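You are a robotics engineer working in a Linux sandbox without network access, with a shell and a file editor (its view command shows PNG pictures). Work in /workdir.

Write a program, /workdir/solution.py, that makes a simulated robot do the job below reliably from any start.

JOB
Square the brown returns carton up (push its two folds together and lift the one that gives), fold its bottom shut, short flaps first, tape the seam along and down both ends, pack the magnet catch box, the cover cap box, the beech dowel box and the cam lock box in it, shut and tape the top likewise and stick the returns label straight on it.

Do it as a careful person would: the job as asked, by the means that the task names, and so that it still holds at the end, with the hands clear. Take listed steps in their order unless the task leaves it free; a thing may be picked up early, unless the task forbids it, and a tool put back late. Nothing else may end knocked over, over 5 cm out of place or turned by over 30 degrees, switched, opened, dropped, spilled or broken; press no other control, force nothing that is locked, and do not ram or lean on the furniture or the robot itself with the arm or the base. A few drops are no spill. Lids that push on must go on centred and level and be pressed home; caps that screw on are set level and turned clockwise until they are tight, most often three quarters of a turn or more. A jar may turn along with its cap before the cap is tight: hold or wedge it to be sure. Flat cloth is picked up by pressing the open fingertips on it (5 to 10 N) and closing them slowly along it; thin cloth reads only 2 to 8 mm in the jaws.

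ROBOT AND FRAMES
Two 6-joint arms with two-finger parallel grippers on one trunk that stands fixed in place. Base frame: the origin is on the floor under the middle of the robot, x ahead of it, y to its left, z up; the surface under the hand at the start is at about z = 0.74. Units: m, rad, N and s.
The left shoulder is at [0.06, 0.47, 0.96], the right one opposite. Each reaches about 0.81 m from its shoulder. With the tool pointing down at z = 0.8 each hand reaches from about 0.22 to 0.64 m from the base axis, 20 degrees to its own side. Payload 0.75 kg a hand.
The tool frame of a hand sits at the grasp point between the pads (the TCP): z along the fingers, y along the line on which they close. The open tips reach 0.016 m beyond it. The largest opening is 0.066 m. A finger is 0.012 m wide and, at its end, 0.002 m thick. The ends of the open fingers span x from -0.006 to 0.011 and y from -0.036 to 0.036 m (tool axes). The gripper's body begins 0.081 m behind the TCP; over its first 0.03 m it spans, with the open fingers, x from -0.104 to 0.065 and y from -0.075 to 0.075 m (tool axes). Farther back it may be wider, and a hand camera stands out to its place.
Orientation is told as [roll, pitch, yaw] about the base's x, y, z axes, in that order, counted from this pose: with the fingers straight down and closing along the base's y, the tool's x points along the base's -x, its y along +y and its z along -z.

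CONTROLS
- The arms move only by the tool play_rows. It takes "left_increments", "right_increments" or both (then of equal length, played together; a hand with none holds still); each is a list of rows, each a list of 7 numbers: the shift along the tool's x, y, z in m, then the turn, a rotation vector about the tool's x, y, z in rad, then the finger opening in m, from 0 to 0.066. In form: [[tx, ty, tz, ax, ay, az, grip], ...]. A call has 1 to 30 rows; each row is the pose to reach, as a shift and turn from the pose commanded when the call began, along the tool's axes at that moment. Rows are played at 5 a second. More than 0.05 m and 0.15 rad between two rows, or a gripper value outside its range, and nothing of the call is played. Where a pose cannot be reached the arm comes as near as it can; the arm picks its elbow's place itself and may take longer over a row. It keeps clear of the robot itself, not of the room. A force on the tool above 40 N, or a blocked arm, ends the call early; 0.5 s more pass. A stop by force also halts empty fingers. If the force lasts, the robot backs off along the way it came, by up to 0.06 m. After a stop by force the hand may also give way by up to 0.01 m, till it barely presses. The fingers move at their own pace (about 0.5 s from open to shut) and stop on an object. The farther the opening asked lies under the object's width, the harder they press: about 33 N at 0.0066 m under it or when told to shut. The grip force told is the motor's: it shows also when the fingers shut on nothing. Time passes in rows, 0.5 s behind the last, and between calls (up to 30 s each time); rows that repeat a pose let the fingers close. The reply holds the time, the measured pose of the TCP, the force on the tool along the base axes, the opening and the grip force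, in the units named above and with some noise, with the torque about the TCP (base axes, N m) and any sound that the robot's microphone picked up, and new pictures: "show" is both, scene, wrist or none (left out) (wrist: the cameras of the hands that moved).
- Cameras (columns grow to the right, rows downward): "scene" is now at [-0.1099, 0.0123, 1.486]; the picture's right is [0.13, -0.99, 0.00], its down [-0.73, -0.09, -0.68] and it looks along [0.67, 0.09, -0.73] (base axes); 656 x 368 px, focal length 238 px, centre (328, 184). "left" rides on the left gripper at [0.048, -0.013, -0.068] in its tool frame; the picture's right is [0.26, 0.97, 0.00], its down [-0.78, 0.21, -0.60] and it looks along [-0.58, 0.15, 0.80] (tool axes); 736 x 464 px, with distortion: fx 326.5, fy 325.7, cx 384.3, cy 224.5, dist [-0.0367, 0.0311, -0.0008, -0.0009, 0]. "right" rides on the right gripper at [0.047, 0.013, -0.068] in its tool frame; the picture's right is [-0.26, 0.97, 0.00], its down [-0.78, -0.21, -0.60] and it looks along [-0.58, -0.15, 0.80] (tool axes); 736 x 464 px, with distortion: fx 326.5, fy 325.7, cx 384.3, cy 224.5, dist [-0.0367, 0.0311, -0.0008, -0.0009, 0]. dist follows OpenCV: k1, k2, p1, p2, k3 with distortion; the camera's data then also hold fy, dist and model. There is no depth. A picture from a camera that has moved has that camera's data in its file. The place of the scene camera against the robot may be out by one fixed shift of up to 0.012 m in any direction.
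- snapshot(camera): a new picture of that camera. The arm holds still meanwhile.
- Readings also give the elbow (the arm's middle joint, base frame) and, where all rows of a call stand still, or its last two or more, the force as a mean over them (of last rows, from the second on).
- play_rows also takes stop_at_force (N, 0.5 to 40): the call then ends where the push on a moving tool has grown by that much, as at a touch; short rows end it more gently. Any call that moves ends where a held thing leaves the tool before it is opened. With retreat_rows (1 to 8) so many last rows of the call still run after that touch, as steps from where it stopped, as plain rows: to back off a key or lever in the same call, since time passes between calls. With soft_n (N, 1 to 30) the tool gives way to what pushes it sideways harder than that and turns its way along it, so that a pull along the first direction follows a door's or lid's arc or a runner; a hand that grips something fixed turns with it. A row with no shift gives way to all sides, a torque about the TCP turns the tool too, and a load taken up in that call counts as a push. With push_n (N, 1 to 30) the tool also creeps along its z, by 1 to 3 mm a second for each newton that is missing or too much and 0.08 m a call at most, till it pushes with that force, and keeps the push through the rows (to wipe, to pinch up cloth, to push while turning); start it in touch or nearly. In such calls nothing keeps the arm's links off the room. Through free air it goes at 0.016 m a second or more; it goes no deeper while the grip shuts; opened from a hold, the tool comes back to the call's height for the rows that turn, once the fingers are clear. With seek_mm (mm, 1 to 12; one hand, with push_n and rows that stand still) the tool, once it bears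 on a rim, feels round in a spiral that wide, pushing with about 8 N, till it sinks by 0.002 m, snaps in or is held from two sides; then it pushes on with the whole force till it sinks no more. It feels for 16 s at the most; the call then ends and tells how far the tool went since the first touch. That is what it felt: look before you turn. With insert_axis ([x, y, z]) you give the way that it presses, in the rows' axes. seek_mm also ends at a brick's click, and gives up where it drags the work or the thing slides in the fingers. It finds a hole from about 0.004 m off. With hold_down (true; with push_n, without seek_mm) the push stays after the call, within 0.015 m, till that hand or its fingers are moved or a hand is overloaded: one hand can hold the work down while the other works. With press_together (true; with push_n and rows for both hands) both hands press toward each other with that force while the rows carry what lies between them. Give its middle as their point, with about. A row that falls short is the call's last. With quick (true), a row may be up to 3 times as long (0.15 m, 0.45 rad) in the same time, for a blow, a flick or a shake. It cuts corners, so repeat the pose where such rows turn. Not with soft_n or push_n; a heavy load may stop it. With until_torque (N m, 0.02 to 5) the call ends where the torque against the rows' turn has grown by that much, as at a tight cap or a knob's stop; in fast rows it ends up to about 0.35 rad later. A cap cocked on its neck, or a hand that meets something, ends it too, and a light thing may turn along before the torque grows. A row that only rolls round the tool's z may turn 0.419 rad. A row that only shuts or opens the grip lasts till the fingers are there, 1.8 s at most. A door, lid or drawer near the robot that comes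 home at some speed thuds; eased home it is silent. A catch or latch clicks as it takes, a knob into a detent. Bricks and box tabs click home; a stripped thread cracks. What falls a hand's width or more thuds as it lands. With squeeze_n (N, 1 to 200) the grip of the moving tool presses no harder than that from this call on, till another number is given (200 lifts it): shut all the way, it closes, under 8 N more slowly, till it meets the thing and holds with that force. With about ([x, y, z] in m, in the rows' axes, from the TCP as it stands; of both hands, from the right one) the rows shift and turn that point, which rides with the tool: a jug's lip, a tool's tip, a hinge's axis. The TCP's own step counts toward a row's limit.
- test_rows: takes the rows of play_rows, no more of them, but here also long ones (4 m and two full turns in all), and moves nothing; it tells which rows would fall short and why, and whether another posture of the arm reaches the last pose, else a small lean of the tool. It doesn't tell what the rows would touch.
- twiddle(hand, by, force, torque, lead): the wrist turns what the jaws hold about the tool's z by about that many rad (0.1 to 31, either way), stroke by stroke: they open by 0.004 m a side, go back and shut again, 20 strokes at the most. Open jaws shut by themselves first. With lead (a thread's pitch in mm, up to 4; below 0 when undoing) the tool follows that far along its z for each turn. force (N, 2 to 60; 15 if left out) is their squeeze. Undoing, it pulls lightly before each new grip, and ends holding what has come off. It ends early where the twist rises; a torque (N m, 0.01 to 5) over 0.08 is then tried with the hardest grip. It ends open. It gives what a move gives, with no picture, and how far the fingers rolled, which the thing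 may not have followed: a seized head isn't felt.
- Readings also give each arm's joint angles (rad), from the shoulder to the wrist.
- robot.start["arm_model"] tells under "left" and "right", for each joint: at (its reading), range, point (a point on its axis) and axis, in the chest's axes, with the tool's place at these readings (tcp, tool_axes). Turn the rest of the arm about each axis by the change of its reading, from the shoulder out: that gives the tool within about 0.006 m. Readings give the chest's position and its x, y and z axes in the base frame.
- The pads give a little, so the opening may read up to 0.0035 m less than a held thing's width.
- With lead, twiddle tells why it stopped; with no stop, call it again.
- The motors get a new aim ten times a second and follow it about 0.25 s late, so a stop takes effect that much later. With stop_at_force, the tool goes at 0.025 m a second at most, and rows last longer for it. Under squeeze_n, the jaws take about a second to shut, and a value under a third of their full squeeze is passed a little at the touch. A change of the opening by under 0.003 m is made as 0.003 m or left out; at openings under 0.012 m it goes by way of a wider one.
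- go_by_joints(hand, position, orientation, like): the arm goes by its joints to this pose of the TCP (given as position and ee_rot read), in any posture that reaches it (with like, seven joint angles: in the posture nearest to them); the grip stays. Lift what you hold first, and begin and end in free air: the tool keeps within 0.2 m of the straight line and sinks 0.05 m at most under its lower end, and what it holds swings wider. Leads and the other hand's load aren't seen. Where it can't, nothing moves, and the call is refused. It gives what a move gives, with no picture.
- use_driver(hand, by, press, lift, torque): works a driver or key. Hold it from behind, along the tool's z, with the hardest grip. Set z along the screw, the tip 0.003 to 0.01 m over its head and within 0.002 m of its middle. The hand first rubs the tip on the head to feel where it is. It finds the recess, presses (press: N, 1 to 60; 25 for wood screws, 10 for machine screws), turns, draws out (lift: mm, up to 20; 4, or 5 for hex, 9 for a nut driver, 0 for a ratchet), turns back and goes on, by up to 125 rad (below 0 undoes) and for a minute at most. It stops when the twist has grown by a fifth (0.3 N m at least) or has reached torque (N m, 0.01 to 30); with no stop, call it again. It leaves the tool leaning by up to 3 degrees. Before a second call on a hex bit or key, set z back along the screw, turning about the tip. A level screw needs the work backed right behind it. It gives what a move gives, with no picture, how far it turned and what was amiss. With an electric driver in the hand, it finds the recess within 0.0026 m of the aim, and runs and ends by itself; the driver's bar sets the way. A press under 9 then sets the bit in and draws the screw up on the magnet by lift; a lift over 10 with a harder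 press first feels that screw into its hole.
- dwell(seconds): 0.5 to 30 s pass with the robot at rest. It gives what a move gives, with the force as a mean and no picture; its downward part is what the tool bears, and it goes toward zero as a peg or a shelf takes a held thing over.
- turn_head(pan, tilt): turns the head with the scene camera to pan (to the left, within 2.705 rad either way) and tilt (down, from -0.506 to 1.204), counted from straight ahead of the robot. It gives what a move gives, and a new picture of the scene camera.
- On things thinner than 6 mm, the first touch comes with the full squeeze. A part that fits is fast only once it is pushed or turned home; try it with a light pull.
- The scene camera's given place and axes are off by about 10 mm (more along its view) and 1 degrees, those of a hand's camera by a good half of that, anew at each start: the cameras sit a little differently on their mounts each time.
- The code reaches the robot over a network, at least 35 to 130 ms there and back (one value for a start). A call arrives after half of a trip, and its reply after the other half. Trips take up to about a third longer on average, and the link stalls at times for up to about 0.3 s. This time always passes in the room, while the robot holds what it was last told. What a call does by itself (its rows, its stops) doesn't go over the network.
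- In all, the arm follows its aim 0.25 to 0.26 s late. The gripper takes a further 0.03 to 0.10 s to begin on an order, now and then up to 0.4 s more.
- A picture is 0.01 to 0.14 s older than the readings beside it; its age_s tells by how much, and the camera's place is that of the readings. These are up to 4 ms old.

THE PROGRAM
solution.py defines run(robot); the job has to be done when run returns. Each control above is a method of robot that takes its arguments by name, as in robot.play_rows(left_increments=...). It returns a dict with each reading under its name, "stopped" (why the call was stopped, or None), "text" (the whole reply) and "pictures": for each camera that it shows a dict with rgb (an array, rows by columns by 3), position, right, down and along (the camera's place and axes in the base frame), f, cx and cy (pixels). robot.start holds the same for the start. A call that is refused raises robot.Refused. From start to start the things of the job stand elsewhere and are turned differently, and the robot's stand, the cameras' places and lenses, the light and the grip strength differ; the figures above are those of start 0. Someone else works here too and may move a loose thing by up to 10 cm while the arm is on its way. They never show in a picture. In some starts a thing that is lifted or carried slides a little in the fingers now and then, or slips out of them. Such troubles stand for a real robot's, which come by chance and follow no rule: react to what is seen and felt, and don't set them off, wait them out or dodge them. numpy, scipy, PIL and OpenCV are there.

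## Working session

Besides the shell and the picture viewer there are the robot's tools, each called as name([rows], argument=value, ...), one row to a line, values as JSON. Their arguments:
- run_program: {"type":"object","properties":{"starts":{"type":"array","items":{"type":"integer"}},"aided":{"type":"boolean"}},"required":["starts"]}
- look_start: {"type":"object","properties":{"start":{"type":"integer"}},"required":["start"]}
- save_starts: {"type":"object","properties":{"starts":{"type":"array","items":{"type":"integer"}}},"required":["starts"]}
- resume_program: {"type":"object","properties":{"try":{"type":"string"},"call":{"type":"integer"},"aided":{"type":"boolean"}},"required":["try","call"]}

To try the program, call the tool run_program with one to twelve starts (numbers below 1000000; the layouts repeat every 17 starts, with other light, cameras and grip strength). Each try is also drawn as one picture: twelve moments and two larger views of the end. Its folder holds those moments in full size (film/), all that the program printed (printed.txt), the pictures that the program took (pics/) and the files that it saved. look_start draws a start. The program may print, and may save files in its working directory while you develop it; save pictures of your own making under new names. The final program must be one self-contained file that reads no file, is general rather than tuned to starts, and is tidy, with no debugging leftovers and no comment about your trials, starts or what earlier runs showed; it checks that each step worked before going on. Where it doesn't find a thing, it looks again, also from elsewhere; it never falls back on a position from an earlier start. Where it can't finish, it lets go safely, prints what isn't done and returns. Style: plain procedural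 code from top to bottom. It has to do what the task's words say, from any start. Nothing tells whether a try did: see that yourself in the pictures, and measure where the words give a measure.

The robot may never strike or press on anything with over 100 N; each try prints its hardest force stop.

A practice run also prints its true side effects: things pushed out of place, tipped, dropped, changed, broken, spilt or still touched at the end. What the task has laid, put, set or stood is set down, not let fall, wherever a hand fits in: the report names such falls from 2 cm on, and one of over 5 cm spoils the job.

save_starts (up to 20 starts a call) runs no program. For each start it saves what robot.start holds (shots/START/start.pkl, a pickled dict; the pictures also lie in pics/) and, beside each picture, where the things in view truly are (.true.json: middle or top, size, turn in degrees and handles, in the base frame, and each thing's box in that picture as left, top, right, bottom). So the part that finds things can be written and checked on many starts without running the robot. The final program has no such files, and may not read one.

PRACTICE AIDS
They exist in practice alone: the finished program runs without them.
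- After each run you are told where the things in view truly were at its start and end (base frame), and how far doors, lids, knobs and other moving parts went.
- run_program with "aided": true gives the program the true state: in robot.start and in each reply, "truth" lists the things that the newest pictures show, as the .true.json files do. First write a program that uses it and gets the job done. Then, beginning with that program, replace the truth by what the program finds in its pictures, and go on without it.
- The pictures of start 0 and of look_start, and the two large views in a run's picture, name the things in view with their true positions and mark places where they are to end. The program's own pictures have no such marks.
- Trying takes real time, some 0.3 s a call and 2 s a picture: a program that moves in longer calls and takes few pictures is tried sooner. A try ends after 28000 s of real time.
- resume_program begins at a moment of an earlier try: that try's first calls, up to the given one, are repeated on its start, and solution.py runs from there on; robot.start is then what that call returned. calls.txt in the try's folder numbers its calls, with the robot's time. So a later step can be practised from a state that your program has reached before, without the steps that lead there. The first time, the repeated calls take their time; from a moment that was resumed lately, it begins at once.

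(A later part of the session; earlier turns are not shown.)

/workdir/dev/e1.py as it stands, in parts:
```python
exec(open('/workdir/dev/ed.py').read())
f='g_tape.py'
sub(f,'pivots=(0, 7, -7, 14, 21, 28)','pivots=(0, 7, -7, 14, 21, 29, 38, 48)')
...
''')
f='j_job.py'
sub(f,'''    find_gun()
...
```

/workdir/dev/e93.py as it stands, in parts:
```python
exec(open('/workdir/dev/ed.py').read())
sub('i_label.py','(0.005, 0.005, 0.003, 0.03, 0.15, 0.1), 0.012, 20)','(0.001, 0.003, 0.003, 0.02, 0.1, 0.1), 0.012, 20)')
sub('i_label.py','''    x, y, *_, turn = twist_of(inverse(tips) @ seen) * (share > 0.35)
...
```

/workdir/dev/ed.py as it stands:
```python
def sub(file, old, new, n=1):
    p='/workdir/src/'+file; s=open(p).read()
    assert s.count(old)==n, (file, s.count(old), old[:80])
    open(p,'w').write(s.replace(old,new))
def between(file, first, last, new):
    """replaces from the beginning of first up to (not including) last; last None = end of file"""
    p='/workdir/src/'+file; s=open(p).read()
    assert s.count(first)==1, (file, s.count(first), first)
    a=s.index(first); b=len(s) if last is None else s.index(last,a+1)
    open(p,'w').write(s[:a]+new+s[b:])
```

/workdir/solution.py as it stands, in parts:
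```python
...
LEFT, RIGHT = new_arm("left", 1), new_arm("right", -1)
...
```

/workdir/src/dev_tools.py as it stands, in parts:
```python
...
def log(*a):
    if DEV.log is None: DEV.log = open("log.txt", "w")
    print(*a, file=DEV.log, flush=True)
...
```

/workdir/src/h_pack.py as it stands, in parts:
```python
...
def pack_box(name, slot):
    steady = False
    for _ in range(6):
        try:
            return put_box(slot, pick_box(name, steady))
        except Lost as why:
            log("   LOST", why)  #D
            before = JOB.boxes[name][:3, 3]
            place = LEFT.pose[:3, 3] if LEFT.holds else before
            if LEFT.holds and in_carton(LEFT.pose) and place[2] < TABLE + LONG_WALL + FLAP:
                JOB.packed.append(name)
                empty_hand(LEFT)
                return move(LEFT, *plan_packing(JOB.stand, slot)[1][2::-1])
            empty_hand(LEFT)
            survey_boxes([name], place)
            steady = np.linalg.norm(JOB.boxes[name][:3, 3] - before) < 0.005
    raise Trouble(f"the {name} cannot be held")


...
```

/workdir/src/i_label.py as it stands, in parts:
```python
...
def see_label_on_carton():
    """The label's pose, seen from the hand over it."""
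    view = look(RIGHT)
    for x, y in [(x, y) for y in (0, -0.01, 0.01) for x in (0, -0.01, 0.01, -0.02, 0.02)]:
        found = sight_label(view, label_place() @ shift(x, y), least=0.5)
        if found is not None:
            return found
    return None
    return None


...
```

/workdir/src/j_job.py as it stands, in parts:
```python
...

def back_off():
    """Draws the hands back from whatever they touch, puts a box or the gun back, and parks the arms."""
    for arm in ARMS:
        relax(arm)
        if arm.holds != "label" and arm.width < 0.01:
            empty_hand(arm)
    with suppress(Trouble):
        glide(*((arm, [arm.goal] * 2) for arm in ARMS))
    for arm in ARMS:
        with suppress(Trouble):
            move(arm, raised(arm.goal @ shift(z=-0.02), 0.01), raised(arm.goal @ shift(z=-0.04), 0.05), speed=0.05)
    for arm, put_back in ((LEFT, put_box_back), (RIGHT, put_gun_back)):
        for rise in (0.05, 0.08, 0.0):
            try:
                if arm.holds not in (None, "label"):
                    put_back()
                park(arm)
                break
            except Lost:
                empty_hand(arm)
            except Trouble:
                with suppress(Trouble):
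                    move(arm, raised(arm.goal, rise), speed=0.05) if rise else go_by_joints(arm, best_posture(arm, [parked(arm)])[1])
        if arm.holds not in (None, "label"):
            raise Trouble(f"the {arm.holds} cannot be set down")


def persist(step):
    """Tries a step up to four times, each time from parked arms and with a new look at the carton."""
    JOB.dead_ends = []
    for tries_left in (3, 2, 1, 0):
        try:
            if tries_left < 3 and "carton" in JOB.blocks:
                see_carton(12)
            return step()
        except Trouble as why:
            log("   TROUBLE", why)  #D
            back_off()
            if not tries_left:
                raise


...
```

```bash
cd /workdir; sed -n 1,430p solution.py
```

```text
"""Squares up, packs, tapes and labels the returns carton with two arms.

Poses are 4 x 4 matrices in the base frame; lengths are in metres and angles in degrees, joint angles in radians.
"""
import math
from contextlib import suppress
from types import SimpleNamespace

import cv2
import numpy as np
from scipy.ndimage import map_coordinates
from scipy.optimize import linear_sum_assignment
from scipy.spatial.transform import Rotation

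X, Y, Z = np.eye(3)
TABLE = 0.74


class Trouble(Exception):
    """A step could not be done."""


class Lost(Trouble):
    """A thing is not where it was last seen, or has left the fingers."""


# ---------------------------------------------------------------- geometry

def vec(*values):
    return np.array(values, float)


def unit(v):
    return np.asarray(v, float) / np.linalg.norm(v)


def pose(position, axes=np.eye(3)):
    T = np.eye(4)
    T[:3, :3], T[:3, 3] = axes, position
    return T


def shift(x=0.0, y=0.0, z=0.0):
    return pose((x, y, z))


def spin(axis, degrees):
    return pose((0, 0, 0), cv2.Rodrigues(unit(axis) * math.radians(degrees))[0])


def nudge(twist):
    """The pose of a shift and a rotation vector, given as six numbers."""
    return pose(twist[:3], cv2.Rodrigues(np.array(twist[3:6], float))[0])


def twist_of(T):
    return np.r_[T[:3, 3], Rotation.from_matrix(T[:3, :3]).as_rotvec()]


def inverse(T):
    return pose(-T[:3, :3].T @ T[:3, 3], T[:3, :3].T)


def put(T, points):
    return np.asarray(points, float) @ T[:3, :3].T + T[:3, 3]


def blend(A, B, part):
    return A @ nudge(twist_of(inverse(A) @ B) * part)


def on_table(x, y, yaw):
    return shift(x, y, TABLE) @ spin(Z, yaw)


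def yaw_of(T):
    return math.degrees(math.atan2(T[1, 0], T[0, 0]))


def apart(A, B):
    return np.linalg.norm((A - B)[:2, 3])


def wrap(degrees, period=360.0):
    return (degrees + period / 2) % period - period / 2


def solve(misfit, sizes, tolerance, rounds=1, guess=0.0):
    """The unknowns, of about these sizes, that make the misfits least, and the weights of that finding.

    Misfits well over the tolerance count little.
    """
    x = np.zeros(len(sizes)) + np.divide(guess, sizes)
    for _ in range(rounds):
        here = misfit(x * sizes)
        slope = np.column_stack([(misfit((x + step) * sizes) - here) / 1e-3 for step in 1e-3 * np.eye(len(x))])
        change = np.zeros(len(x))
        for ease in (4, 2, 1, 1, 1, 1):
            trust = 1 / (1 + ((here + slope @ change) / (ease * tolerance)) ** 2)
            weights = slope.T @ (slope * trust[:, None]) + np.eye(len(x))
            change = -np.linalg.solve(weights, slope.T @ (trust * here) + x)
        x += change
    return x * sizes, weights / np.outer(sizes, sizes)


# ---------------------------------------------------------------- the arms

UPPER_ARM = vec(0.0595, 0.0, 0.3)
FOREARM, HAND, TIP = 0.3, 0.2, 0.016
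OPEN = 0.066
JOINT_LOW = vec(-3.054, -1.815, 0.035, -3.054, -1.832, -3.054)
JOINT_HIGH = vec(3.054, 1.221, 3.106, 3.054, 2.199, 3.054)
STIFFNESS = vec(155.0, 115.0, 220.0, 85.0, 85.0, 11.5)
DOWN = spin(Y, 180)
NO_LOAD = (0.0, np.zeros(3))

# Under a greater torque than this the shoulder does not rise from rest.
MOST_BURDEN = 10.9


def new_arm(name, side):
    return SimpleNamespace(name=name, side=side, shoulder=vec(0.06, 0.47 * side, 0.96), error=np.zeros(15),
                           grip=OPEN, push=np.zeros(3), load=NO_LOAD, drag=np.zeros(6), trim=np.zeros(6),
                           holds=None, held=np.zeros((0, 3)), point=np.zeros(3))


LEFT, RIGHT = new_arm("left", 1), new_arm("right", -1)
ARMS = (LEFT, RIGHT)
JOB = SimpleNamespace(robot=None, blocks={}, heard="", gun=None, label=None, label_laid=False,
                      flat=None, board=None, boxes={}, packed=[], board_moved=np.zeros(3), dead_ends=[])


def chain(arm, q):
    """A point on each joint's axis, the axes, and the tool's pose as the motors would read it at joint angles q."""
    R, p = np.eye(3), arm.shoulder
    points, axes = [], []
    for joint, link in enumerate((0 * Z, UPPER_ARM, FOREARM * Z, 0 * Z, 0 * Z, HAND * Z)):
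        axis = Y if joint in (1, 2, 4) else -arm.side * Z
        points.append(p)
        axes.append(R @ axis)
        R = R @ cv2.Rodrigues(axis * q[joint])[0]
        p = p + R @ link
    return np.array(points), np.array(axes), pose(p, R)


def tool_at(arm, q, error=None):
    """Where the tool truly is at readings q. The error holds six joint offsets, a shoulder shift and a camera twist."""
    error = arm.error if error is None else error
    return pose(error[6:9]) @ chain(arm, q + error[:6])[2]


def postures(arm, T):
    """The readings, for both ways of bending the wrist, at which the tool truly has pose T."""
    wrist = T[:3, 3] - HAND * T[:3, 2] - arm.shoulder - arm.error[6:9]
    upper, crook = np.linalg.norm(UPPER_ARM), math.atan2(UPPER_ARM[0], UPPER_ARM[2])
    cosine = (wrist @ wrist - upper ** 2 - FOREARM ** 2) / (2 * upper * FOREARM)
    if abs(cosine) > 1:
        return []
    waist, bend = math.atan2(wrist[1], wrist[0]), math.acos(cosine)
    lean = (math.atan2(math.hypot(wrist[0], wrist[1]), wrist[2])
            - math.atan2(FOREARM * math.sin(bend), upper + FOREARM * math.cos(bend)))
    M = (cv2.Rodrigues(Z * waist)[0] @ cv2.Rodrigues(Y * (lean + bend))[0]).T @ T[:3, :3]
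    found = []
    for way in (1, -1):
        roll, twirl = math.atan2(way * M[1, 2], way * M[0, 2]), math.atan2(way * M[2, 1], -way * M[2, 0])
        pitch = way * math.acos(np.clip(M[2, 2], -1, 1))
        found.append(vec(-arm.side * waist, lean - crook, bend + crook, -arm.side * roll, pitch, -arm.side * twirl)
                     - arm.error[:6])
    return found


def leeway(q):
    """How far the joints are from their limits and the elbow from being stretched."""
    return min(np.min(q - JOINT_LOW), np.min(JOINT_HIGH - q), np.min(q[..., 2]) - 0.35)


def wrist_reach(q):
    """How far the wrist is ahead of the waist's axis."""
    return UPPER_ARM[0] * math.cos(q[1]) + UPPER_ARM[2] * math.sin(q[1]) + FOREARM * math.sin(q[1] + q[2])


def posture_near(arm, T, near):
    found = postures(arm, T)
    return min(found, key=lambda q: np.abs(q - near).sum()) if found else None


def best_posture(arm, poses):
    """The leeway and the first posture of the best way to pass through the poses without flipping the wrist."""
    best = (-math.inf, None)
    for first in postures(arm, poses[0]):
        q, room = first, leeway(first)
        for T in poses[1:]:
            following = posture_near(arm, T, q)
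            if following is None or np.abs(following - q).max() > 2.0:
                room = -math.inf
                break
            q, room = following, min(room, leeway(following))
        if min(room, 0.3) > min(best[0], 0.3):
            best = (room, first)
    return best


def burden(arm, q, load=NO_LOAD):
    """The torque on the shoulder from the weight of the arm and of a load, which is a mass and its place in the hand."""
    (shoulder, _, elbow, wrist, *_), axes, T = chain(arm, q)
    masses = ((0.8, 0.2 * shoulder + 0.8 * elbow), (0.8, 0.4 * elbow + 0.6 * wrist), (0.75, wrist + 0.07 * T[:3, 2]),
              (0.1, put(T, (-0.08, 0, -0.125))), (load[0], put(T, load[1])))
    return 9.8 * np.cross(axes[1], Z) @ sum(mass * (point - shoulder) for mass, point in masses)


def lag(arm, q):
    """By how much the command has to lead readings q against gravity, joint friction and the wanted push."""
    (points, axes, T), weight = chain(arm, q), burden(arm, q)

    def torque(force, point):
        return np.sum(axes * np.cross(point - points, force), axis=1)

    sag = vec(0, -0.0035 - 0.00275 * weight, -0.0055, 0, 0, 0)
    effort = torque(arm.push, put(T, arm.point)) + torque(9.8 * arm.load[0] * Z, put(T, arm.load[1]))
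    friction = vec(0.003, 0.0075 + 0.0017 * abs(weight + effort[1]), 0.0085, 0.004, 0.0045, 0.004)
    return sag + 0.9 * friction * arm.drag + effort / STIFFNESS + arm.trim


def take(reply):
    """Notes the readings of a reply."""
    for arm in ARMS:
        arm.q = np.delete(np.array(reply[arm.name + "_joint angles"], float), 2)
        arm.pose = tool_at(arm, arm.q)
        arm.force = np.array(reply[arm.name + "_force"], float)
        arm.width = reply[arm.name + "_gripper_width"]
    return reply


def relax(arm):
    """Takes the tool's pose for its goal."""
    arm.trim, arm.drag, arm.push = np.zeros(6), np.zeros(6), np.zeros(3)
    arm.aim, arm.goal = arm.q, arm.pose


def rest_where_it_is(arm):
    """After a stop the robot commands the pose that the arm has."""
    relax(arm)
    arm.sent = chain(arm, arm.q + lag(arm, arm.q))[2]


def commands_for(arm, poses, push):
    """The commanded poses that bring the tool through the poses, while its push changes evenly to the given one."""
    commands, first_push = [], arm.push
    for count, T in enumerate(poses, 1):
        q = posture_near(arm, T, arm.aim)
        if q is None or leeway(q) < 0 or np.abs(q - arm.aim).max() > 1.0:
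            raise Trouble(f"the {arm.name} arm cannot reach {T[:3, 3].round(3)}")
        arm.drag = np.clip(arm.drag + (q - arm.aim) / 0.0015, -1, 1)
        arm.trim = arm.trim * np.exp(-np.abs(q - arm.aim).max() / 0.3)
        arm.push = first_push + (push - first_push) * count / len(poses)
        arm.aim, arm.goal = q, T
        commands.append(chain(arm, q + lag(arm, q))[2])
    return commands


def send(arms, tracks, **options):
    """Plays one list of commanded poses for each arm, with rows put in where a step is too long."""
    rows, last = [], [arm.sent for arm in arms]
    for row in zip(*tracks):
        steps = [twist_of(inverse(A) @ B) for A, B in zip(last, row)]
        parts = max(int(max(np.linalg.norm(s[:3]) / 0.048, np.linalg.norm(s[3:]) / 0.145)) + 1 for s in steps)
        rows += [[blend(A, B, k / parts) for A, B in zip(last, row)] for k in range(1, parts + 1)]
        last = row
    for first in range(0, len(rows), 30):
        batch = rows[first:first + 30]
        increments = {arm.name + "_increments": [[*map(float, twist_of(inverse(arm.sent) @ row[k])), float(arm.grip)]
                                                 for row in batch] for k, arm in enumerate(arms)}
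        try:
            reply = take(JOB.robot.play_rows(**increments, **options))
        except JOB.robot.Refused as why:
            raise Trouble(f"a move is refused: {why}") from why
        for arm, T in zip(arms, batch[-1]):
            arm.sent = T
        JOB.heard += reply["text"].partition("heard:")[2].partition("\n")[0]
        if reply["stopped"] or "out of reach" in reply["text"]:
            for arm in arms:
                rest_where_it_is(arm)
            raise (Lost if "left the tool" in reply["text"] else Trouble)(reply["stopped"] or "a pose is out of reach")


def glide(*legs, speed=0.12, **options):
    """Moves the arms together. Each leg is (arm, poses) or (arm, poses, push), with equally many poses."""
    arms = [leg[0] for leg in legs]
    tracks, last = [[] for _ in legs], [arm.goal for arm in arms]
    for row in zip(*(leg[1] for leg in legs)):
        steps = [twist_of(inverse(A) @ B) for A, B in zip(last, row)]
        length = max(max(np.linalg.norm(s[:3]), 0.2 * np.linalg.norm(s[3:])) for s in steps)
        parts = max(1, math.ceil(length / (0.2 * speed) - 0.01))
        for track, A, B in zip(tracks, last, row):
            track += [blend(A, B, k / parts) for k in range(1, parts + 1)]
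        last = row
    pushes = [leg[2] if len(leg) > 2 else leg[0].push for leg in legs]
    send(arms, [commands_for(*each) for each in zip(arms, tracks, pushes)], **options)


def move(arm, *poses, speed=0.12, push=None, **options):
    glide((arm, poses, arm.push if push is None else push), speed=speed, **options)


def set_grip(arm, opening, **options):
    arm.grip = opening
    send([arm], [[arm.sent]], **options)


def miss(arm):
    """From the tool's goal to where it is."""
    return arm.pose[:3, 3] - arm.goal[:3, 3]


def settle(*arms, within=0.002):
    """Trims the commands of arms in free air until their tools are at their goals."""
    for _ in range(3):
        off = [arm for arm in arms if np.linalg.norm(miss(arm)) > within or np.abs(arm.aim - arm.q).max() > 0.012]
        if not off:
            return
        for arm in off:
            wanting = arm.aim - arm.q
            arm.drag = np.where(np.abs(wanting) > 0.0012, np.sign(wanting), arm.drag)
            arm.trim = arm.trim + np.where(np.abs(wanting) > 0.0012, 0.6 * wanting, 0)
        glide(*((arm, [arm.goal]) for arm in off))


def give_way(arm, way):
    """Moves the tool's goal, along a way, to where the tool is."""
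    arm.goal = pose(unit(way) * (miss(arm) @ unit(way))) @ arm.goal


def feel(*legs):
    """Moves each arm, given with a step, on by such steps until something holds it back. That is then its goal.

    Friction alone may keep an arm two steps behind, but does not make the force grow.
    """
    free, least = legs, {arm.name: math.inf for arm, _ in legs}
    for _ in range(16):
        glide(*((arm, [pose(step) @ arm.goal]) for arm, step in free))
        still_free = []
        for arm, step in free:
            behind, force = -miss(arm) @ step / (step @ step), -arm.force @ unit(step)
            least[arm.name] = min(least[arm.name], force)
            if behind < 1.2 or (behind < 3.2 and force < least[arm.name] + 4.5):
                still_free.append((arm, step))
        free = still_free
        if not free:
            for arm, step in legs:
                give_way(arm, step)
            return
    raise Trouble("the fingers feel nothing where they should")


def joint_path(stops, step):
    """Postures by way of the stops. The two roll joints stand still while the wrist is nearly straight."""
    way = [stops[0]]
    for start, goal in zip(stops, stops[1:]):
        bent = 0.3 * (np.abs(goal - start)[3:].max() > 0.01)
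        first, last = (np.r_[q[:4], math.copysign(max(abs(q[4]), bent), q[4]), q[5]] for q in (start, goal))
        way.append(first)
        if first[4] * last[4] < 0:
            crossing = [first + (last - first) * (first[4] - bend) / (first[4] - last[4])
                        for bend in np.sign(first[4]) * vec(0.3, -0.3)]
            way += [np.where(np.isin(range(6), (3, 5)), np.mean(crossing, axis=0), q) for q in crossing]
        way += [last, goal]
    return np.concatenate([np.linspace(A, B, 2 + int(np.abs(B - A).max() / step))[1:] for A, B in zip(way, way[1:])])


def follow(arm, stops):
    """Goes by way of postures, which may flip the wrist. Waits at each so as not to cut the corner, and ends slowly.

    A heavy thing is carried gently, most of all while the fingers point down and it can pivot between them.
    """
    arm.trim, arm.push, commands = np.zeros(6), np.zeros(3), []
    for stop in stops:
        commands += commands[-1:]
        path = joint_path([arm.aim, stop], 0.015)
        tools, last = [chain(arm, q)[2] for q in path], chain(arm, arm.aim)[2]
        for k, q in enumerate(path):
            following = min(k + 1, len(path) - 1)
            step = twist_of(inverse(last) @ tools[following])
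            pace = max(np.linalg.norm(step[:3]) / 0.045, np.linalg.norm(step[3:]) / 0.135, np.abs(path[following] - arm.aim).max() / 0.18)
            gentle = 1 - arm.load[0] * (2 + 1.5 * abs(tools[k][2, 2]))
            if following == k or pace > min(gentle, 0.35 + 2 * np.abs(stops[-1] - q).max()):
                arm.drag = np.clip(arm.drag + (q - arm.aim) / 0.0015, -1, 1)
                arm.aim, last = q, tools[k]
                commands.append(chain(arm, q + lag(arm, q))[2])
    arm.goal = tool_at(arm, arm.aim)
    send([arm], [commands])
    if np.abs(arm.q - arm.aim).max() > 0.25:
        go_by_joints(arm, arm.aim)
    if np.linalg.norm(miss(arm)) > 0.02:
        raise Trouble(f"something holds the {arm.name} arm back")


def go_by_joints(arm, q):
    """Lets the robot find its own way to a posture, after which the commanded pose is known exactly."""
    command = chain(arm, q + lag(arm, q))[2]
    angles = Rotation.from_matrix(command[:3, :3] @ DOWN[:3, :3].T).as_euler("xyz")
    try:
        reply = take(JOB.robot.go_by_joints(hand=arm.name, position=command[:3, 3].tolist(), orientation=angles.tolist(),
                                            like=np.insert(q, 2, 0.0).tolist()))
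    except JOB.robot.Refused:
        reply = {"stopped": "refused"}
    arm.aim, arm.goal, arm.sent = q, tool_at(arm, q), command
    if reply["stopped"]:
        rest_where_it_is(arm)
        raise Trouble(f"the {arm.name} arm did not get to {command[:3, 3].round(3)}")


def fingers(tips, heading, lean, roll=0.0):
    """The pose with the fingertips at a place, leaning from straight down toward a heading.

    With no roll the fingers are side by side and the small camera is under them.
    """
    return pose(tips) @ spin(Z, heading) @ spin(Y, -lean) @ DOWN @ spin(Z, roll) @ shift(z=-TIP)

# ---------------------------------------------------------------- pictures

def camera_pose(picture):
    left, _, right = np.linalg.svd(np.column_stack([picture["right"], picture["down"], picture["along"]]))
    return pose(picture["position"], left @ right)


def view_of(picture, camera):
    lens = np.array([[picture["f"], 0, picture["cx"]], [0, picture.get("fy", picture["f"]), picture["cy"]], [0, 0, 1.0]])
    return SimpleNamespace(rgb=np.asarray(picture["rgb"], np.float32), camera=camera, lens=lens,
                           distortion=np.array(picture.get("dist", np.zeros(5)), float))
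```

```bash
cd /workdir; grep -n -A2 "as why" src/h_pack.py; cat > dev/e94.py <<'E'
exec(open('/workdir/dev/ed.py').read())
sub('i_label.py','    return None\n    return None\n','    return None\n')
sub('g_tape.py','''        except Lost as why:
            log("   LOST", why)''','''        except Lost:
            log("   LOST", __import__("sys").exc_info()[1])''')
s=open('/workdir/src/h_pack.py').read()
import re
s=s.replace(' as why:',':');s=re.sub(r', why\)(\s+#D)',r', __import__("sys").exc_info()[1])\1',s);open('/workdir/src/h_pack.py','w').write(s)
sub('j_job.py','''        except Trouble as why:
            log("   TROUBLE", why)''','''        except MISHAPS:
            log("   TROUBLE", repr(__import__("sys").exc_info()[1]))''')
sub('j_job.py','''    except Trouble as why:
        print(''','''    except MISHAPS as why:
        print(''')
sub('j_job.py','''        with suppress(Trouble):
            if RIGHT.holds == "label":''','''        with suppress(*MISHAPS):
            if RIGHT.holds == "label":''')
sub('j_job.py','''def back_off():''','''# Besides a plain trouble, a picture or a pose may leave a computation without an answer.
MISHAPS = (Trouble, ArithmeticError, LookupError, TypeError, ValueError, cv2.error)


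def back_off():''')
E
python3 dev/e94.py; python3 dev/build.py --final; python3 dev/lint.py; sed -n 430,900p solution.py
```

```text
275:        except Lost as why:
276-            log("   LOST", why)  #D
277-            before = JOB.boxes[name][:3, 3]
unused set()
glide unused local {'track'}
attrs never read set()
2806 lines; longest 153 ['open(', 'open(']


def eye_in_tool(arm, error=None):
    return arm.mount @ nudge((arm.error if error is None else error)[9:])


def look(arm=None):
    """A new picture of the arm's hand camera, or of the scene camera."""
    name = arm.name if arm else "scene"
    picture = JOB.robot.snapshot(camera=name)["pictures"][name]
    if arm is None:
        view = view_of(picture, camera_pose(picture) @ JOB.head_error)
    else:
        read = postures_as_read(arm, camera_pose(picture) @ inverse(arm.mount))
        view = view_of(picture, tool_at(arm, read) @ eye_in_tool(arm))
        view.q = read
    return view


def postures_as_read(arm, T):
    """The readings at which the motors tell pose T."""
    return posture_near(arm, pose(arm.error[6:9]) @ T, arm.q - arm.error[:6]) + arm.error[:6]


def project(view, points, camera=None):
    seen = put(inverse(view.camera if camera is None else camera), points)
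    x, y = (seen[..., k] / np.maximum(seen[..., 2], 0.01) for k in (0, 1))
    k1, k2, p1, p2 = view.distortion[:4]
    r = np.minimum(x * x + y * y, 4.0)
    bulge = 1 + k1 * r + k2 * r * r
    flat = np.stack([x * bulge + 2 * p1 * x * y + p2 * (r + 2 * x * x), y * bulge + p1 * (r + 2 * y * y) + 2 * p2 * x * y], -1)
    return flat * np.diag(view.lens)[:2] + view.lens[:2, 2]


def sample(image, pixels):
    """The image's values at the pixels, not a number outside it."""
    return map_coordinates(image, [pixels[..., 1], pixels[..., 0]], order=1, cval=np.nan)


def from_above(view, image, centre, half, height, step):
    """The image as seen from above on a level plane: rows run along x and columns along y. Also gives the places."""
    along = [centre[k] + np.arange(-half[k], half[k] + step / 2, step) for k in (0, 1)]
    places = np.stack([*np.meshgrid(*along, indexing="ij"), np.full((len(along[0]), len(along[1])), height)], -1)
    return sample(image, project(view, places)).astype(np.float32), places


def aiming(arm, eye, target, heading):
    """The tool's pose at which its camera looks from the eye at the target, with the picture's top toward a heading."""
    along = unit(np.subtract(target, eye))
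    right = unit(np.cross(along, spin(Z, heading)[:3, 0]))
    return pose(eye, np.column_stack([right, np.cross(along, right), along])) @ inverse(eye_in_tool(arm))


def warmth(view):
    """Red less blue: high on card, negative on the blue table, near zero on the grey robot."""
    smooth = cv2.GaussianBlur(view.rgb, (0, 0), 0.7)
    return smooth[..., 0] - smooth[..., 2]


def hue(view):
    """The same as a ratio, which shade does not change: about 1 on card and 0 on the table."""
    smooth = cv2.GaussianBlur(view.rgb, (0, 0), 0.7)
    ratio = np.log((smooth[..., 0] + 12) / (smooth[..., 2] + 12))
    blue = ratio[(ratio < -0.12) & (smooth[..., 2] > 50)]
    return (ratio - (np.median(blue) if blue.size > 500 else -0.35)) / 0.95


def whiteness(view):
    return cv2.GaussianBlur(view.rgb, (0, 0), 0.7).min(axis=-1)


def outline(segments, spacing):
    """Points along the segments, and a point a little farther on for each."""
    points, ahead = [], []
    for start, end in np.asarray(segments, float):
        run = np.linspace(start, end, max(2, int(np.linalg.norm(end - start) / spacing)))
        points.append(run)
        ahead.append(run + 0.001 * unit(end - start))
    return np.concatenate(points), np.concatenate(ahead)


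def normals_at(pixels, pixels_ahead):
    """Outward normals of an outline that runs anticlockwise as the camera sees it."""
    tangent = pixels_ahead - pixels
    tangent /= np.linalg.norm(tangent, axis=1, keepdims=True) + 1e-9
    return np.column_stack([-tangent[:, 1], tangent[:, 0]])


# ---------------------------------------------------------------- the flat carton, and calibration on it

# The flat carton's frame lies under the middle of its lower long wall, with x along the folds and y to the left.
FLAT_MIDDLE = vec(0.0, -0.075, 0.012)
FLAT_EDGES = [((-0.1265, -0.050, 0.014), (-0.1265, -0.250, 0.014)), ((0.1265, -0.250, 0.014), (0.1265, -0.050, 0.014)),
              ((-0.1253, 0.100, 0.0077), (-0.1253, -0.040, 0.0126)), ((0.1253, -0.040, 0.0126), (0.1253, 0.100, 0.0077)),
              ((0.120, 0.1025, 0.0076), (0.055, 0.1025, 0.0076)), ((-0.055, 0.1025, 0.0076), (-0.120, 0.1025, 0.0076)),
              ((-0.120, -0.2524, 0.013), (-0.055, -0.2524, 0.013)), ((0.055, -0.2524, 0.013), (0.120, -0.2524, 0.013))]


def spot_flat_carton(view):
    """The flat carton's pose to a few millimetres, or None."""
    step = 0.004
    tone, places = from_above(view, hue(view), (0.44, -0.08), (0.34, 0.46), TABLE + 0.01, step)
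    vote = np.nan_to_num((tone > 0.7) * 1.0 - (tone < 0.25)).astype(np.float32)
    grid = np.stack(np.meshgrid(*[np.arange(-60, 61) * step] * 2, indexing="ij"), -1)
    best = (0.0, None)
    for yaw in range(-60, 61, 2):
        beyond = np.max(np.abs(grid @ spin(Z, yaw)[:2, :2]) - (0.126, 0.178), axis=-1)
        inner, rim = (beyond < 0) & (beyond > -0.03), (beyond > 0) & (beyond < 0.012)
        kernel = 0.3 * (beyond < 0) / np.sum(beyond < 0) + 0.3 * inner / inner.sum() - 0.4 * rim / rim.sum()
        score = cv2.filter2D(vote, -1, kernel.astype(np.float32), borderType=cv2.BORDER_CONSTANT)
        if score.max() > best[0]:
            x, y, _ = places[np.unravel_index(score.argmax(), score.shape)]
            best = (score.max(), on_table(x, y, yaw) @ shift(y=-FLAT_MIDDLE[1]))
    return best[1] if best[0] > 0.6 else None


def card_edges(view, pixels, normals, reach, gap):
    """For each pixel the nearest way along its normal to where lit card ends and, within the gap, the table begins."""
    ways = np.arange(-reach - 3, reach + gap, 0.5)
    rays = pixels[:, None] + normals[:, None] * ways[:, None]
    warm, tone = sample(view.warmth, rays), sample(view.hue, rays)
    inside, count = 6, len(ways) - 6 - int(2 * gap)
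    level = 0.45 * warm[:, :count]
    here, beyond = warm[:, inside:inside + count], warm[:, inside + 1:inside + 1 + count]
    table = np.lib.stride_tricks.sliding_window_view(tone < 0.25, int(2 * gap), axis=1).any(-1)[:, inside:inside + count]
    crossing = (here > level) & (beyond <= level) & (tone[:, :count] > 0.7) & (level > 12) & table
    with np.errstate(divide="ignore", invalid="ignore"):
        found = np.where(crossing, ways[inside:inside + count] + 0.5 * (here - level) / (here - beyond), np.inf)
    return found[np.arange(len(found)), np.abs(found).argmin(axis=1)]


def sight_flat_carton(view, flat, reach):
    """Fits the flat carton's outline. Gives the camera's pose in the carton's frame and its weights, or None."""
    view.warmth, view.hue = warmth(view), hue(view)
    points, ahead = outline(FLAT_EDGES, 0.005)
    camera = inverse(flat) @ view.camera
    gap = max(4.0, 0.012 * view.lens[0, 0] / np.linalg.norm(camera[:3, 3] - FLAT_MIDDLE))
    for search in (reach, reach, reach / 2, reach / 4, 5, 3, 3):
        pixels = project(view, points, camera)
        normals = normals_at(pixels, project(view, ahead, camera))
        ways = card_edges(view, pixels, normals, search, gap)
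        good = np.isfinite(ways)
        if good.sum() < 50:
            return None

        def misfit(twist):
            moved = project(view, points[good], camera @ nudge(twist)) - pixels[good]
            return np.sum(moved * normals[good], axis=1) - ways[good]

        change, weights = solve(misfit, np.repeat((0.03, 0.15), 3), search / 7)
        left_over = np.median(np.abs(misfit(change)))
        camera = camera @ nudge(change)
    if left_over > 0.5:
        return None
    spread = np.linalg.inv(weights) * 0.6 ** 2 + np.diag(np.repeat((0.0004, 0.0008), 3) ** 2)
    return camera, np.linalg.cholesky(np.linalg.inv(spread)).T


# Ahead, to the arm's own side, above the table, and the heading of the picture's top.
CALIBRATION_EYES = [(-0.10, 0.16, 0.30, 150), (0.04, 0.22, 0.27, 90), (0.10, 0.10, 0.30, 30), (-0.02, 0.04, 0.36, -20),
                    (-0.14, 0.00, 0.27, -100), (-0.08, 0.14, 0.36, -150), (-0.16, 0.02, 0.28, 170),
                    (0.00, 0.10, 0.28, 110), (-0.06, 0.26, 0.26, -60), (-0.12, 0.20, 0.33, 40)]
ERROR_SIZES = np.r_[np.radians([0.6, 0.3, 0.3, 1.5, 2.0, 1.5]), [0.003] * 3, [0.006] * 3, np.radians([0.5] * 3)]


def fit_errors(sights, head_sight, head, flat):
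    """Sets both arms' errors and the scene camera's from the sights. Gives the carton's pose and each sight's misfit."""
    def unpack(x):
        return {"left": x[:15], "right": x[15:30]}, nudge(x[30:36]), flat @ shift(x[36], x[37]) @ nudge((0, 0, 0, 0, 0, x[38]))

    def misfits(x):
        errors, head_error, carton = unpack(x)
        cameras = [tool_at(arm, q, errors[arm.name]) @ eye_in_tool(arm, errors[arm.name]) for arm, q, _ in sights]
        seen = [sight for _, _, sight in sights] + [head_sight]
        return np.array([weights @ twist_of(inverse(carton @ found) @ camera)
                         for camera, (found, weights) in zip(cameras + [head @ head_error], seen)])

    sizes = np.r_[ERROR_SIZES, ERROR_SIZES, [0.01] * 3, [0.015] * 3, 0.1, 0.1, 0.5]
    x = solve(lambda x: misfits(x).ravel(), sizes, 15.0, rounds=3)[0]
    errors, JOB.head_error, carton = unpack(x)
    for arm in ARMS:
        arm.error = errors[arm.name]
        arm.pose, arm.goal = tool_at(arm, arm.q), tool_at(arm, arm.aim)
    return carton, np.linalg.norm(misfits(x), axis=1)[:-1]


def find_flat_carton():
    """Looks with the scene camera. Gives the view, the carton's pose and the sight of it."""
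    for _ in range(3):
        view = look()
        flat = spot_flat_carton(view)
        sight = None if flat is None else sight_flat_carton(view, flat, 8)
        if sight:
            return view, flat, sight
        JOB.robot.dwell(seconds=1.0)
    raise Trouble("the flat carton is not to be seen")


def calibrate():
    """Finds the arms' and cameras' errors from views of the flat carton, and with them the carton's pose."""
    for _ in range(3):
        JOB.head_error = np.eye(4)
        before, flat, head_sight = find_flat_carton()
        middle, sights = put(flat, FLAT_MIDDLE), []
        for arm in ARMS:
            for ahead, aside, up, heading in CALIBRATION_EYES:
                eye = middle + vec(ahead, aside * arm.side, up)
                for _ in range(4):
                    room, posture = best_posture(arm, [aiming(arm, eye, middle, heading * arm.side)])
                    if room > 0.15:
                        swing(arm, tool_at(arm, posture), posture)
                        view = look(arm)
                        sight = sight_flat_carton(view, flat, 44)
                        sights += [(arm, view.q, sight)] if sight else []
                        break
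                    eye[:2] += 0.05 * unit(arm.shoulder[:2] - eye[:2])
            park(arm)
        after = sight_flat_carton(look(), flat, 8)
        if not after or np.linalg.norm(put(inverse(after[0]), FLAT_MIDDLE) - put(inverse(head_sight[0]), FLAT_MIDDLE)) > 0.006:
            continue
        carton, misfit = fit_errors(sights, head_sight, before.camera, flat)
        sights = [sight for sight, size in zip(sights, misfit) if size < 8]
        if all(sum(sight[0] is arm for sight in sights) >= 5 for arm in ARMS):
            JOB.flat = fit_errors(sights, head_sight, before.camera, flat)[0] if len(sights) < len(misfit) else carton
            return
    raise Trouble("the cameras could not be calibrated on the flat carton")


def measure_table(view):
    """Notes how far ahead the table begins to show, and where the white instruction card stands on it."""
    def first_row(image, middle, share):
        rows, places = from_above(view, image.astype(np.float32), (middle, 0.0), (0.15, 0.35), TABLE, 0.005)
        return places[np.argmax(np.nan_to_num(rows).mean(axis=1) > share), 0, 0]

    light = whiteness(view)
    JOB.edge = first_row(hue(view) < 0.2, 0.35, 0.2)
    card = np.clip(first_row(light > 0.6 * np.percentile(light, 99), 0.8, 0.22) - 0.04, 0.67, 0.77)
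    JOB.blocks["card"] = [block(np.eye(4), (card, -0.35, 0.0), (1.1, 0.35, 1.05))]


def begin(robot):
    JOB.robot, JOB.head_error = robot, np.eye(4)
    take(robot.start)
    for arm in ARMS:
        rest_where_it_is(arm)
        arm.mount = inverse(arm.pose) @ camera_pose(robot.start["pictures"][arm.name])
    take(robot.turn_head(pan=0.0, tilt=0.95))
    park(LEFT, RIGHT)
    measure_table(look())


# ---------------------------------------------------------------- room to move

def block(frame, low, high):
    """A box between two corners given in a frame."""
    low, high = np.asarray(low, float), np.asarray(high, float)
    return inverse(frame @ pose((low + high) / 2)), np.abs(high - low) / 2


def corners(low, high, count=2):
    return np.stack(np.meshgrid(*np.linspace(low, high, count).T, indexing="ij"), -1).reshape(-1, 3)


def skin(low, high, spacing=0.03):
    """Points on the faces of a box, no farther apart than the spacing."""
    points = np.stack(np.meshgrid(*(np.linspace(a, b, 1 + math.ceil((b - a) / spacing - 0.01)) for a, b in zip(low, high))), -1)
    return points[np.any((points == low) | (points == high), axis=-1)]


def bounds(frame, points):
    return block(frame, points.min(axis=0), points.max(axis=0))


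def distance(points, blocks):
    """From the nearest of the points to the blocks, up to a tenth of a metre; negative inside."""
    low, high, nearest = points.min(axis=0), points.max(axis=0), 0.1
    for frame, half in blocks:
        if np.max(np.abs(put(frame, (low + high) / 2)) - np.abs(frame[:3, :3]) @ (high - low) / 2 - half) < nearest:
            beyond = np.abs(frame[:3, :3] @ points.T + frame[:3, 3:]) - half[:, None]
            nearest = min(nearest, np.min(np.sqrt(np.sum(np.maximum(beyond, 0) ** 2, axis=0)) + np.minimum(beyond.max(axis=0), 0)))
    return nearest


# The rail, the motor, the wrist and the two cameras, in the tool's frame.
HAND_PARTS = [((-0.022, -0.075, -0.105), (0.022, 0.075, -0.081)), ((-0.03, -0.03, -0.14), (0.03, 0.03, -0.105)),
              ((-0.03, -0.03, -0.23), (0.03, 0.03, -0.14)), ((-0.104, -0.025, -0.145), (-0.03, 0.025, -0.105)),
              ((0.03, -0.03, -0.095), (0.065, 0.03, -0.07))]
HAND_POINTS = np.concatenate([skin(*part) for part in HAND_PARTS])
BONE_PARTS, BONE_GIRTH = np.repeat(np.linspace(0, 1, 7), 6)[:, None], np.tile(0.035 * np.r_[np.eye(3), -np.eye(3)], (7, 1))
PLATFORM = block(np.eye(4), (-1.0, -2.0, 0.0), (0.195, 2.0, 0.81))
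FURNITURE = [PLATFORM, block(np.eye(4), (0.0, -2.0, 0.0), (2.0, 2.0, TABLE)), block(np.eye(4), (-1.0, -0.2, 0.0), (-0.04, 0.2, 2.0))]


def finger_points(opening):
    """Points round the fingers, which grow wider and thicker toward the hand."""
    levels = ((TIP, 0.006, 0.002), (-0.002, 0.012, 0.01), (-0.02, 0.017, 0.018), (-0.038, 0.022, 0.026),
              (-0.055, 0.027, 0.033), (-0.07, 0.027, 0.033))
    return np.array([(x, side * (opening / 2 + y), z) for z, wide, thick in levels for side in (1, -1)
                     for x, y in ((-wide, 0), (-wide, thick), (0, thick), (wide, thick), (wide, 0))])


def arm_points(arm, q):
    """Points round the hand's body and the forearm, without the fingers."""
    joints, _, T = chain(arm, q + arm.error[:6])
    return np.concatenate([put(T, HAND_POINTS), joints[2] + BONE_PARTS * (joints[3] - joints[2]) + BONE_GIRTH])


def hand_blocks(T):
    return [block(T, low, high) for low, high in HAND_PARTS]


def things(*besides):
    return [each for name, blocks in JOB.blocks.items() if name not in besides for each in blocks]


def obstacles(*besides):
    return FURNITURE + things(*besides)


def room_for(points, poses):
    """How well points of the carton keep clear of other things at all the poses, as a merit."""
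    return distance(np.concatenate([put(T, points) for T in poses]), [PLATFORM] + things("carton")) / 0.015


def merit(arm, poses, blocks, to_beat=-1.0, load=NO_LOAD):
    """How well the arm can pass through the poses, from 1 (with ease) to under 0 (not at all), and its first posture."""
    choices, best = [postures(arm, T) for T in poses], (-math.inf, [None])
    for way in range(2 * all(choices)):
        path = np.array([each[way] for each in choices])
        if np.abs(np.diff(path, axis=0)).max(initial=0) < 1.2:
            ease = min(1.0, (leeway(path) - 0.03) / 0.3, (np.abs(path[:, 4] + arm.error[4]).min() - 0.08) / 0.25)
            best = max(best, (ease, path), key=lambda each: each[0])
    score, path = best
    if score > to_beat and any(other is arm and np.abs(path[0] - q).max() < 0.1 for other, q in JOB.dead_ends):
        score = -math.inf
    if score > to_beat:
        score = min(score, (MOST_BURDEN - max(burden(arm, q, load) for q in path[np.argsort(path[:, 1])[-3:]])) / 0.8)
    if score > to_beat:
        points = np.concatenate([arm_points(arm, q) for q in path])
        score = min(score, (distance(points, blocks) - 0.003) / 0.025)
        if score > to_beat and distance(points, [PLATFORM]) < 0.06:
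            as_read = np.concatenate([put(chain(arm, q)[2], HAND_POINTS) for q in path])
            score = min(score, (distance(as_read, [PLATFORM]) - 0.02) / 0.02)
    return score, path[0]


def best_plan(arm, plans, blocks, enough=0.85):
    """The merit, the plan (a list of poses) and the first posture of the best of the plans. Early ones are preferred."""
    best = (-math.inf, None, None)
    for plan in plans:
        to_beat = best[0] + 0.1 * (best[0] > 0)
        score, posture = merit(arm, plan, blocks, max(to_beat, 0))
        if score > to_beat:
            best = (score, plan, posture)
        if best[0] > enough:
            break
    return best


def choose(arm, plans, blocks, what):
    score, plan, posture = best_plan(arm, plans, blocks)
    if score <= 0:
        raise Trouble(f"the {arm.name} arm finds no way to {what}")
    return plan, posture


def raised(T, height):
    return shift(z=height) @ T


def arm_blocks(arm):
    """Blocks round an arm's hand, its forearm and what it holds."""
    joints, axes, T = chain(arm, arm.q + arm.error[:6])
    along = unit(joints[3] - joints[2])
    forearm = pose(joints[2], np.column_stack([np.cross(axes[2], along), axes[2], along]))
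    blocks = hand_blocks(T) + [block(forearm, (-0.035, -0.035, 0), (0.035, 0.035, FOREARM))]
    return blocks + ([bounds(T, arm.held)] if len(arm.held) else [])


def clearance(arm, q, blocks):
    reaching = put(tool_at(arm, q), np.r_[finger_points(max(arm.grip, arm.width)), arm.held])
    return distance(np.r_[arm_points(arm, q), reaching], blocks)


def ways_out(arm, q):
    """A posture, and postures that have the tool higher or farther back."""
    T = tool_at(arm, q)
    inward = unit((arm.shoulder - T[:3, 3]) * (1, 1, 0))
    found = [posture_near(arm, pose(up * Z + back * inward) @ T @ shift(z=-behind), q)
             for up, back, behind in ((0.06, 0, 0), (0, 0, 0.07), (0.13, 0.02, 0), (0.07, 0, 0.07), (0.2, 0.06, 0))]
    found += [q + np.r_[change, 0, 0, 0] for change in ((0, -0.25, 0), (0, -0.5, 0), (0, -0.8, 0), (0, -0.55, 0.25),
                                                        (0.25, -0.45, 0), (-0.25, -0.45, 0), (0, -0.3, -0.4))]
    return [q] + [each for each in found if each is not None and leeway(each) > 0.03 and wrist_reach(each) > 0.09]


def route(arm, goal):
    """The shortest list of postures that leads to the goal clear of everything."""
    blocks, start, known = obstacles() + arm_blocks(RIGHT if arm is LEFT else LEFT), arm.q, {}
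    ends = [(clearance(arm, q, blocks), q) for q in (start, goal)]

    def spare(first, last):
        """The least clearance on a leg, beyond what is wanted there. Narrow places are looked at more closely."""
        leg = id(first), id(last)
        path, k = [] if leg in known else joint_path([first, last], 0.025), 0
        while k < len(path):
            room = clearance(arm, path[k], blocks)
            wanted = min(0.03, *(end_room + 0.06 * np.abs(path[k] - end).max() for end_room, end in ends))
            known[leg] = min(known.get(leg, math.inf), room - wanted)
            k += max(1, int(room / 0.017))
        return known[leg]

    outs, ins = ways_out(arm, start), ways_out(arm, goal)
    ways = [[start, first, last, goal] for first in outs for last in ins]
    best = (-math.inf, None)
    for way in sorted(ways, key=lambda way: np.linalg.norm(np.diff(way, axis=0) * (2, 2, 1.5, 1, 1, 0.5), axis=1).sum()):
        least = min(spare(*way[:2]), spare(*way[2:]))
        if least > best[0]:
            best = max(best, (min(least, spare(*way[1:3])), way), key=lambda each: each[0])
        if best[0] > -0.003:
            break
    stops = [q for before, q in zip(best[1], best[1][1:]) if q is not before]
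    if best[0] < -0.018:
        JOB.dead_ends.append((arm, goal))
        raise Trouble(f"the {arm.name} arm finds no free way")
    return stops


def swing(arm, T, posture=None):
    """Goes to a pose through free air."""
    q = best_posture(arm, [T])[1] if posture is None else posture
    if q is None or leeway(q) < 0:
        raise Trouble(f"the {arm.name} arm cannot reach {T[:3, 3].round(3)}")
    follow(arm, route(arm, q))


def parked(arm):
    return fingers((0.27, 0.42 * arm.side, 1.06), -20 * arm.side, 20)


def park(*arms):
    """Takes the arms out of the scene camera's view."""
    for arm in arms:
        if np.linalg.norm(twist_of(inverse(parked(arm)) @ arm.goal)) > 0.02:
            swing(arm, parked(arm))
            go_by_joints(arm, arm.aim)


def best_place(preferred, tests):
    """The merit and the place on the table near a preferred one at which the worst of the tests comes out best."""
    moves = [(x, y, turn) for x in np.arange(-4, 5) * 0.015 for y in np.arange(-7, 8) * 0.02 for turn in range(-21, 22, 7)]
    costs = np.linalg.norm(np.multiply(moves, (5.0, 3.0, 0.018)), axis=1)
    best, tests = (-0.5, -math.inf, None), list(tests)
    for cost, (x, y, turn) in sorted(zip(costs, moves)):
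        place, score = shift(x, y) @ preferred @ spin(Z, turn), 0.5
        if score - cost <= best[0]:
            break
        for test in tests:
            score = min(score, test(place))
            if score <= max(0, best[0] + cost):
                tests.insert(0, tests.pop(tests.index(test)))
                break
        else:
            best = (score - cost, score, place)
    return best[1:]


# ---------------------------------------------------------------- fitting outlines

def drops(image, pixels, normals, reach, least):
    """For each pixel the way along its normal to the best drop of the image within reach, near ones preferred."""
    step = max(0.5, reach / 24)
```

```bash
cd /workdir; rm -rf src_bak_093; cp -r src src_bak_093; cp solution.py dev/final_093.py
```

```text
(no output)
```

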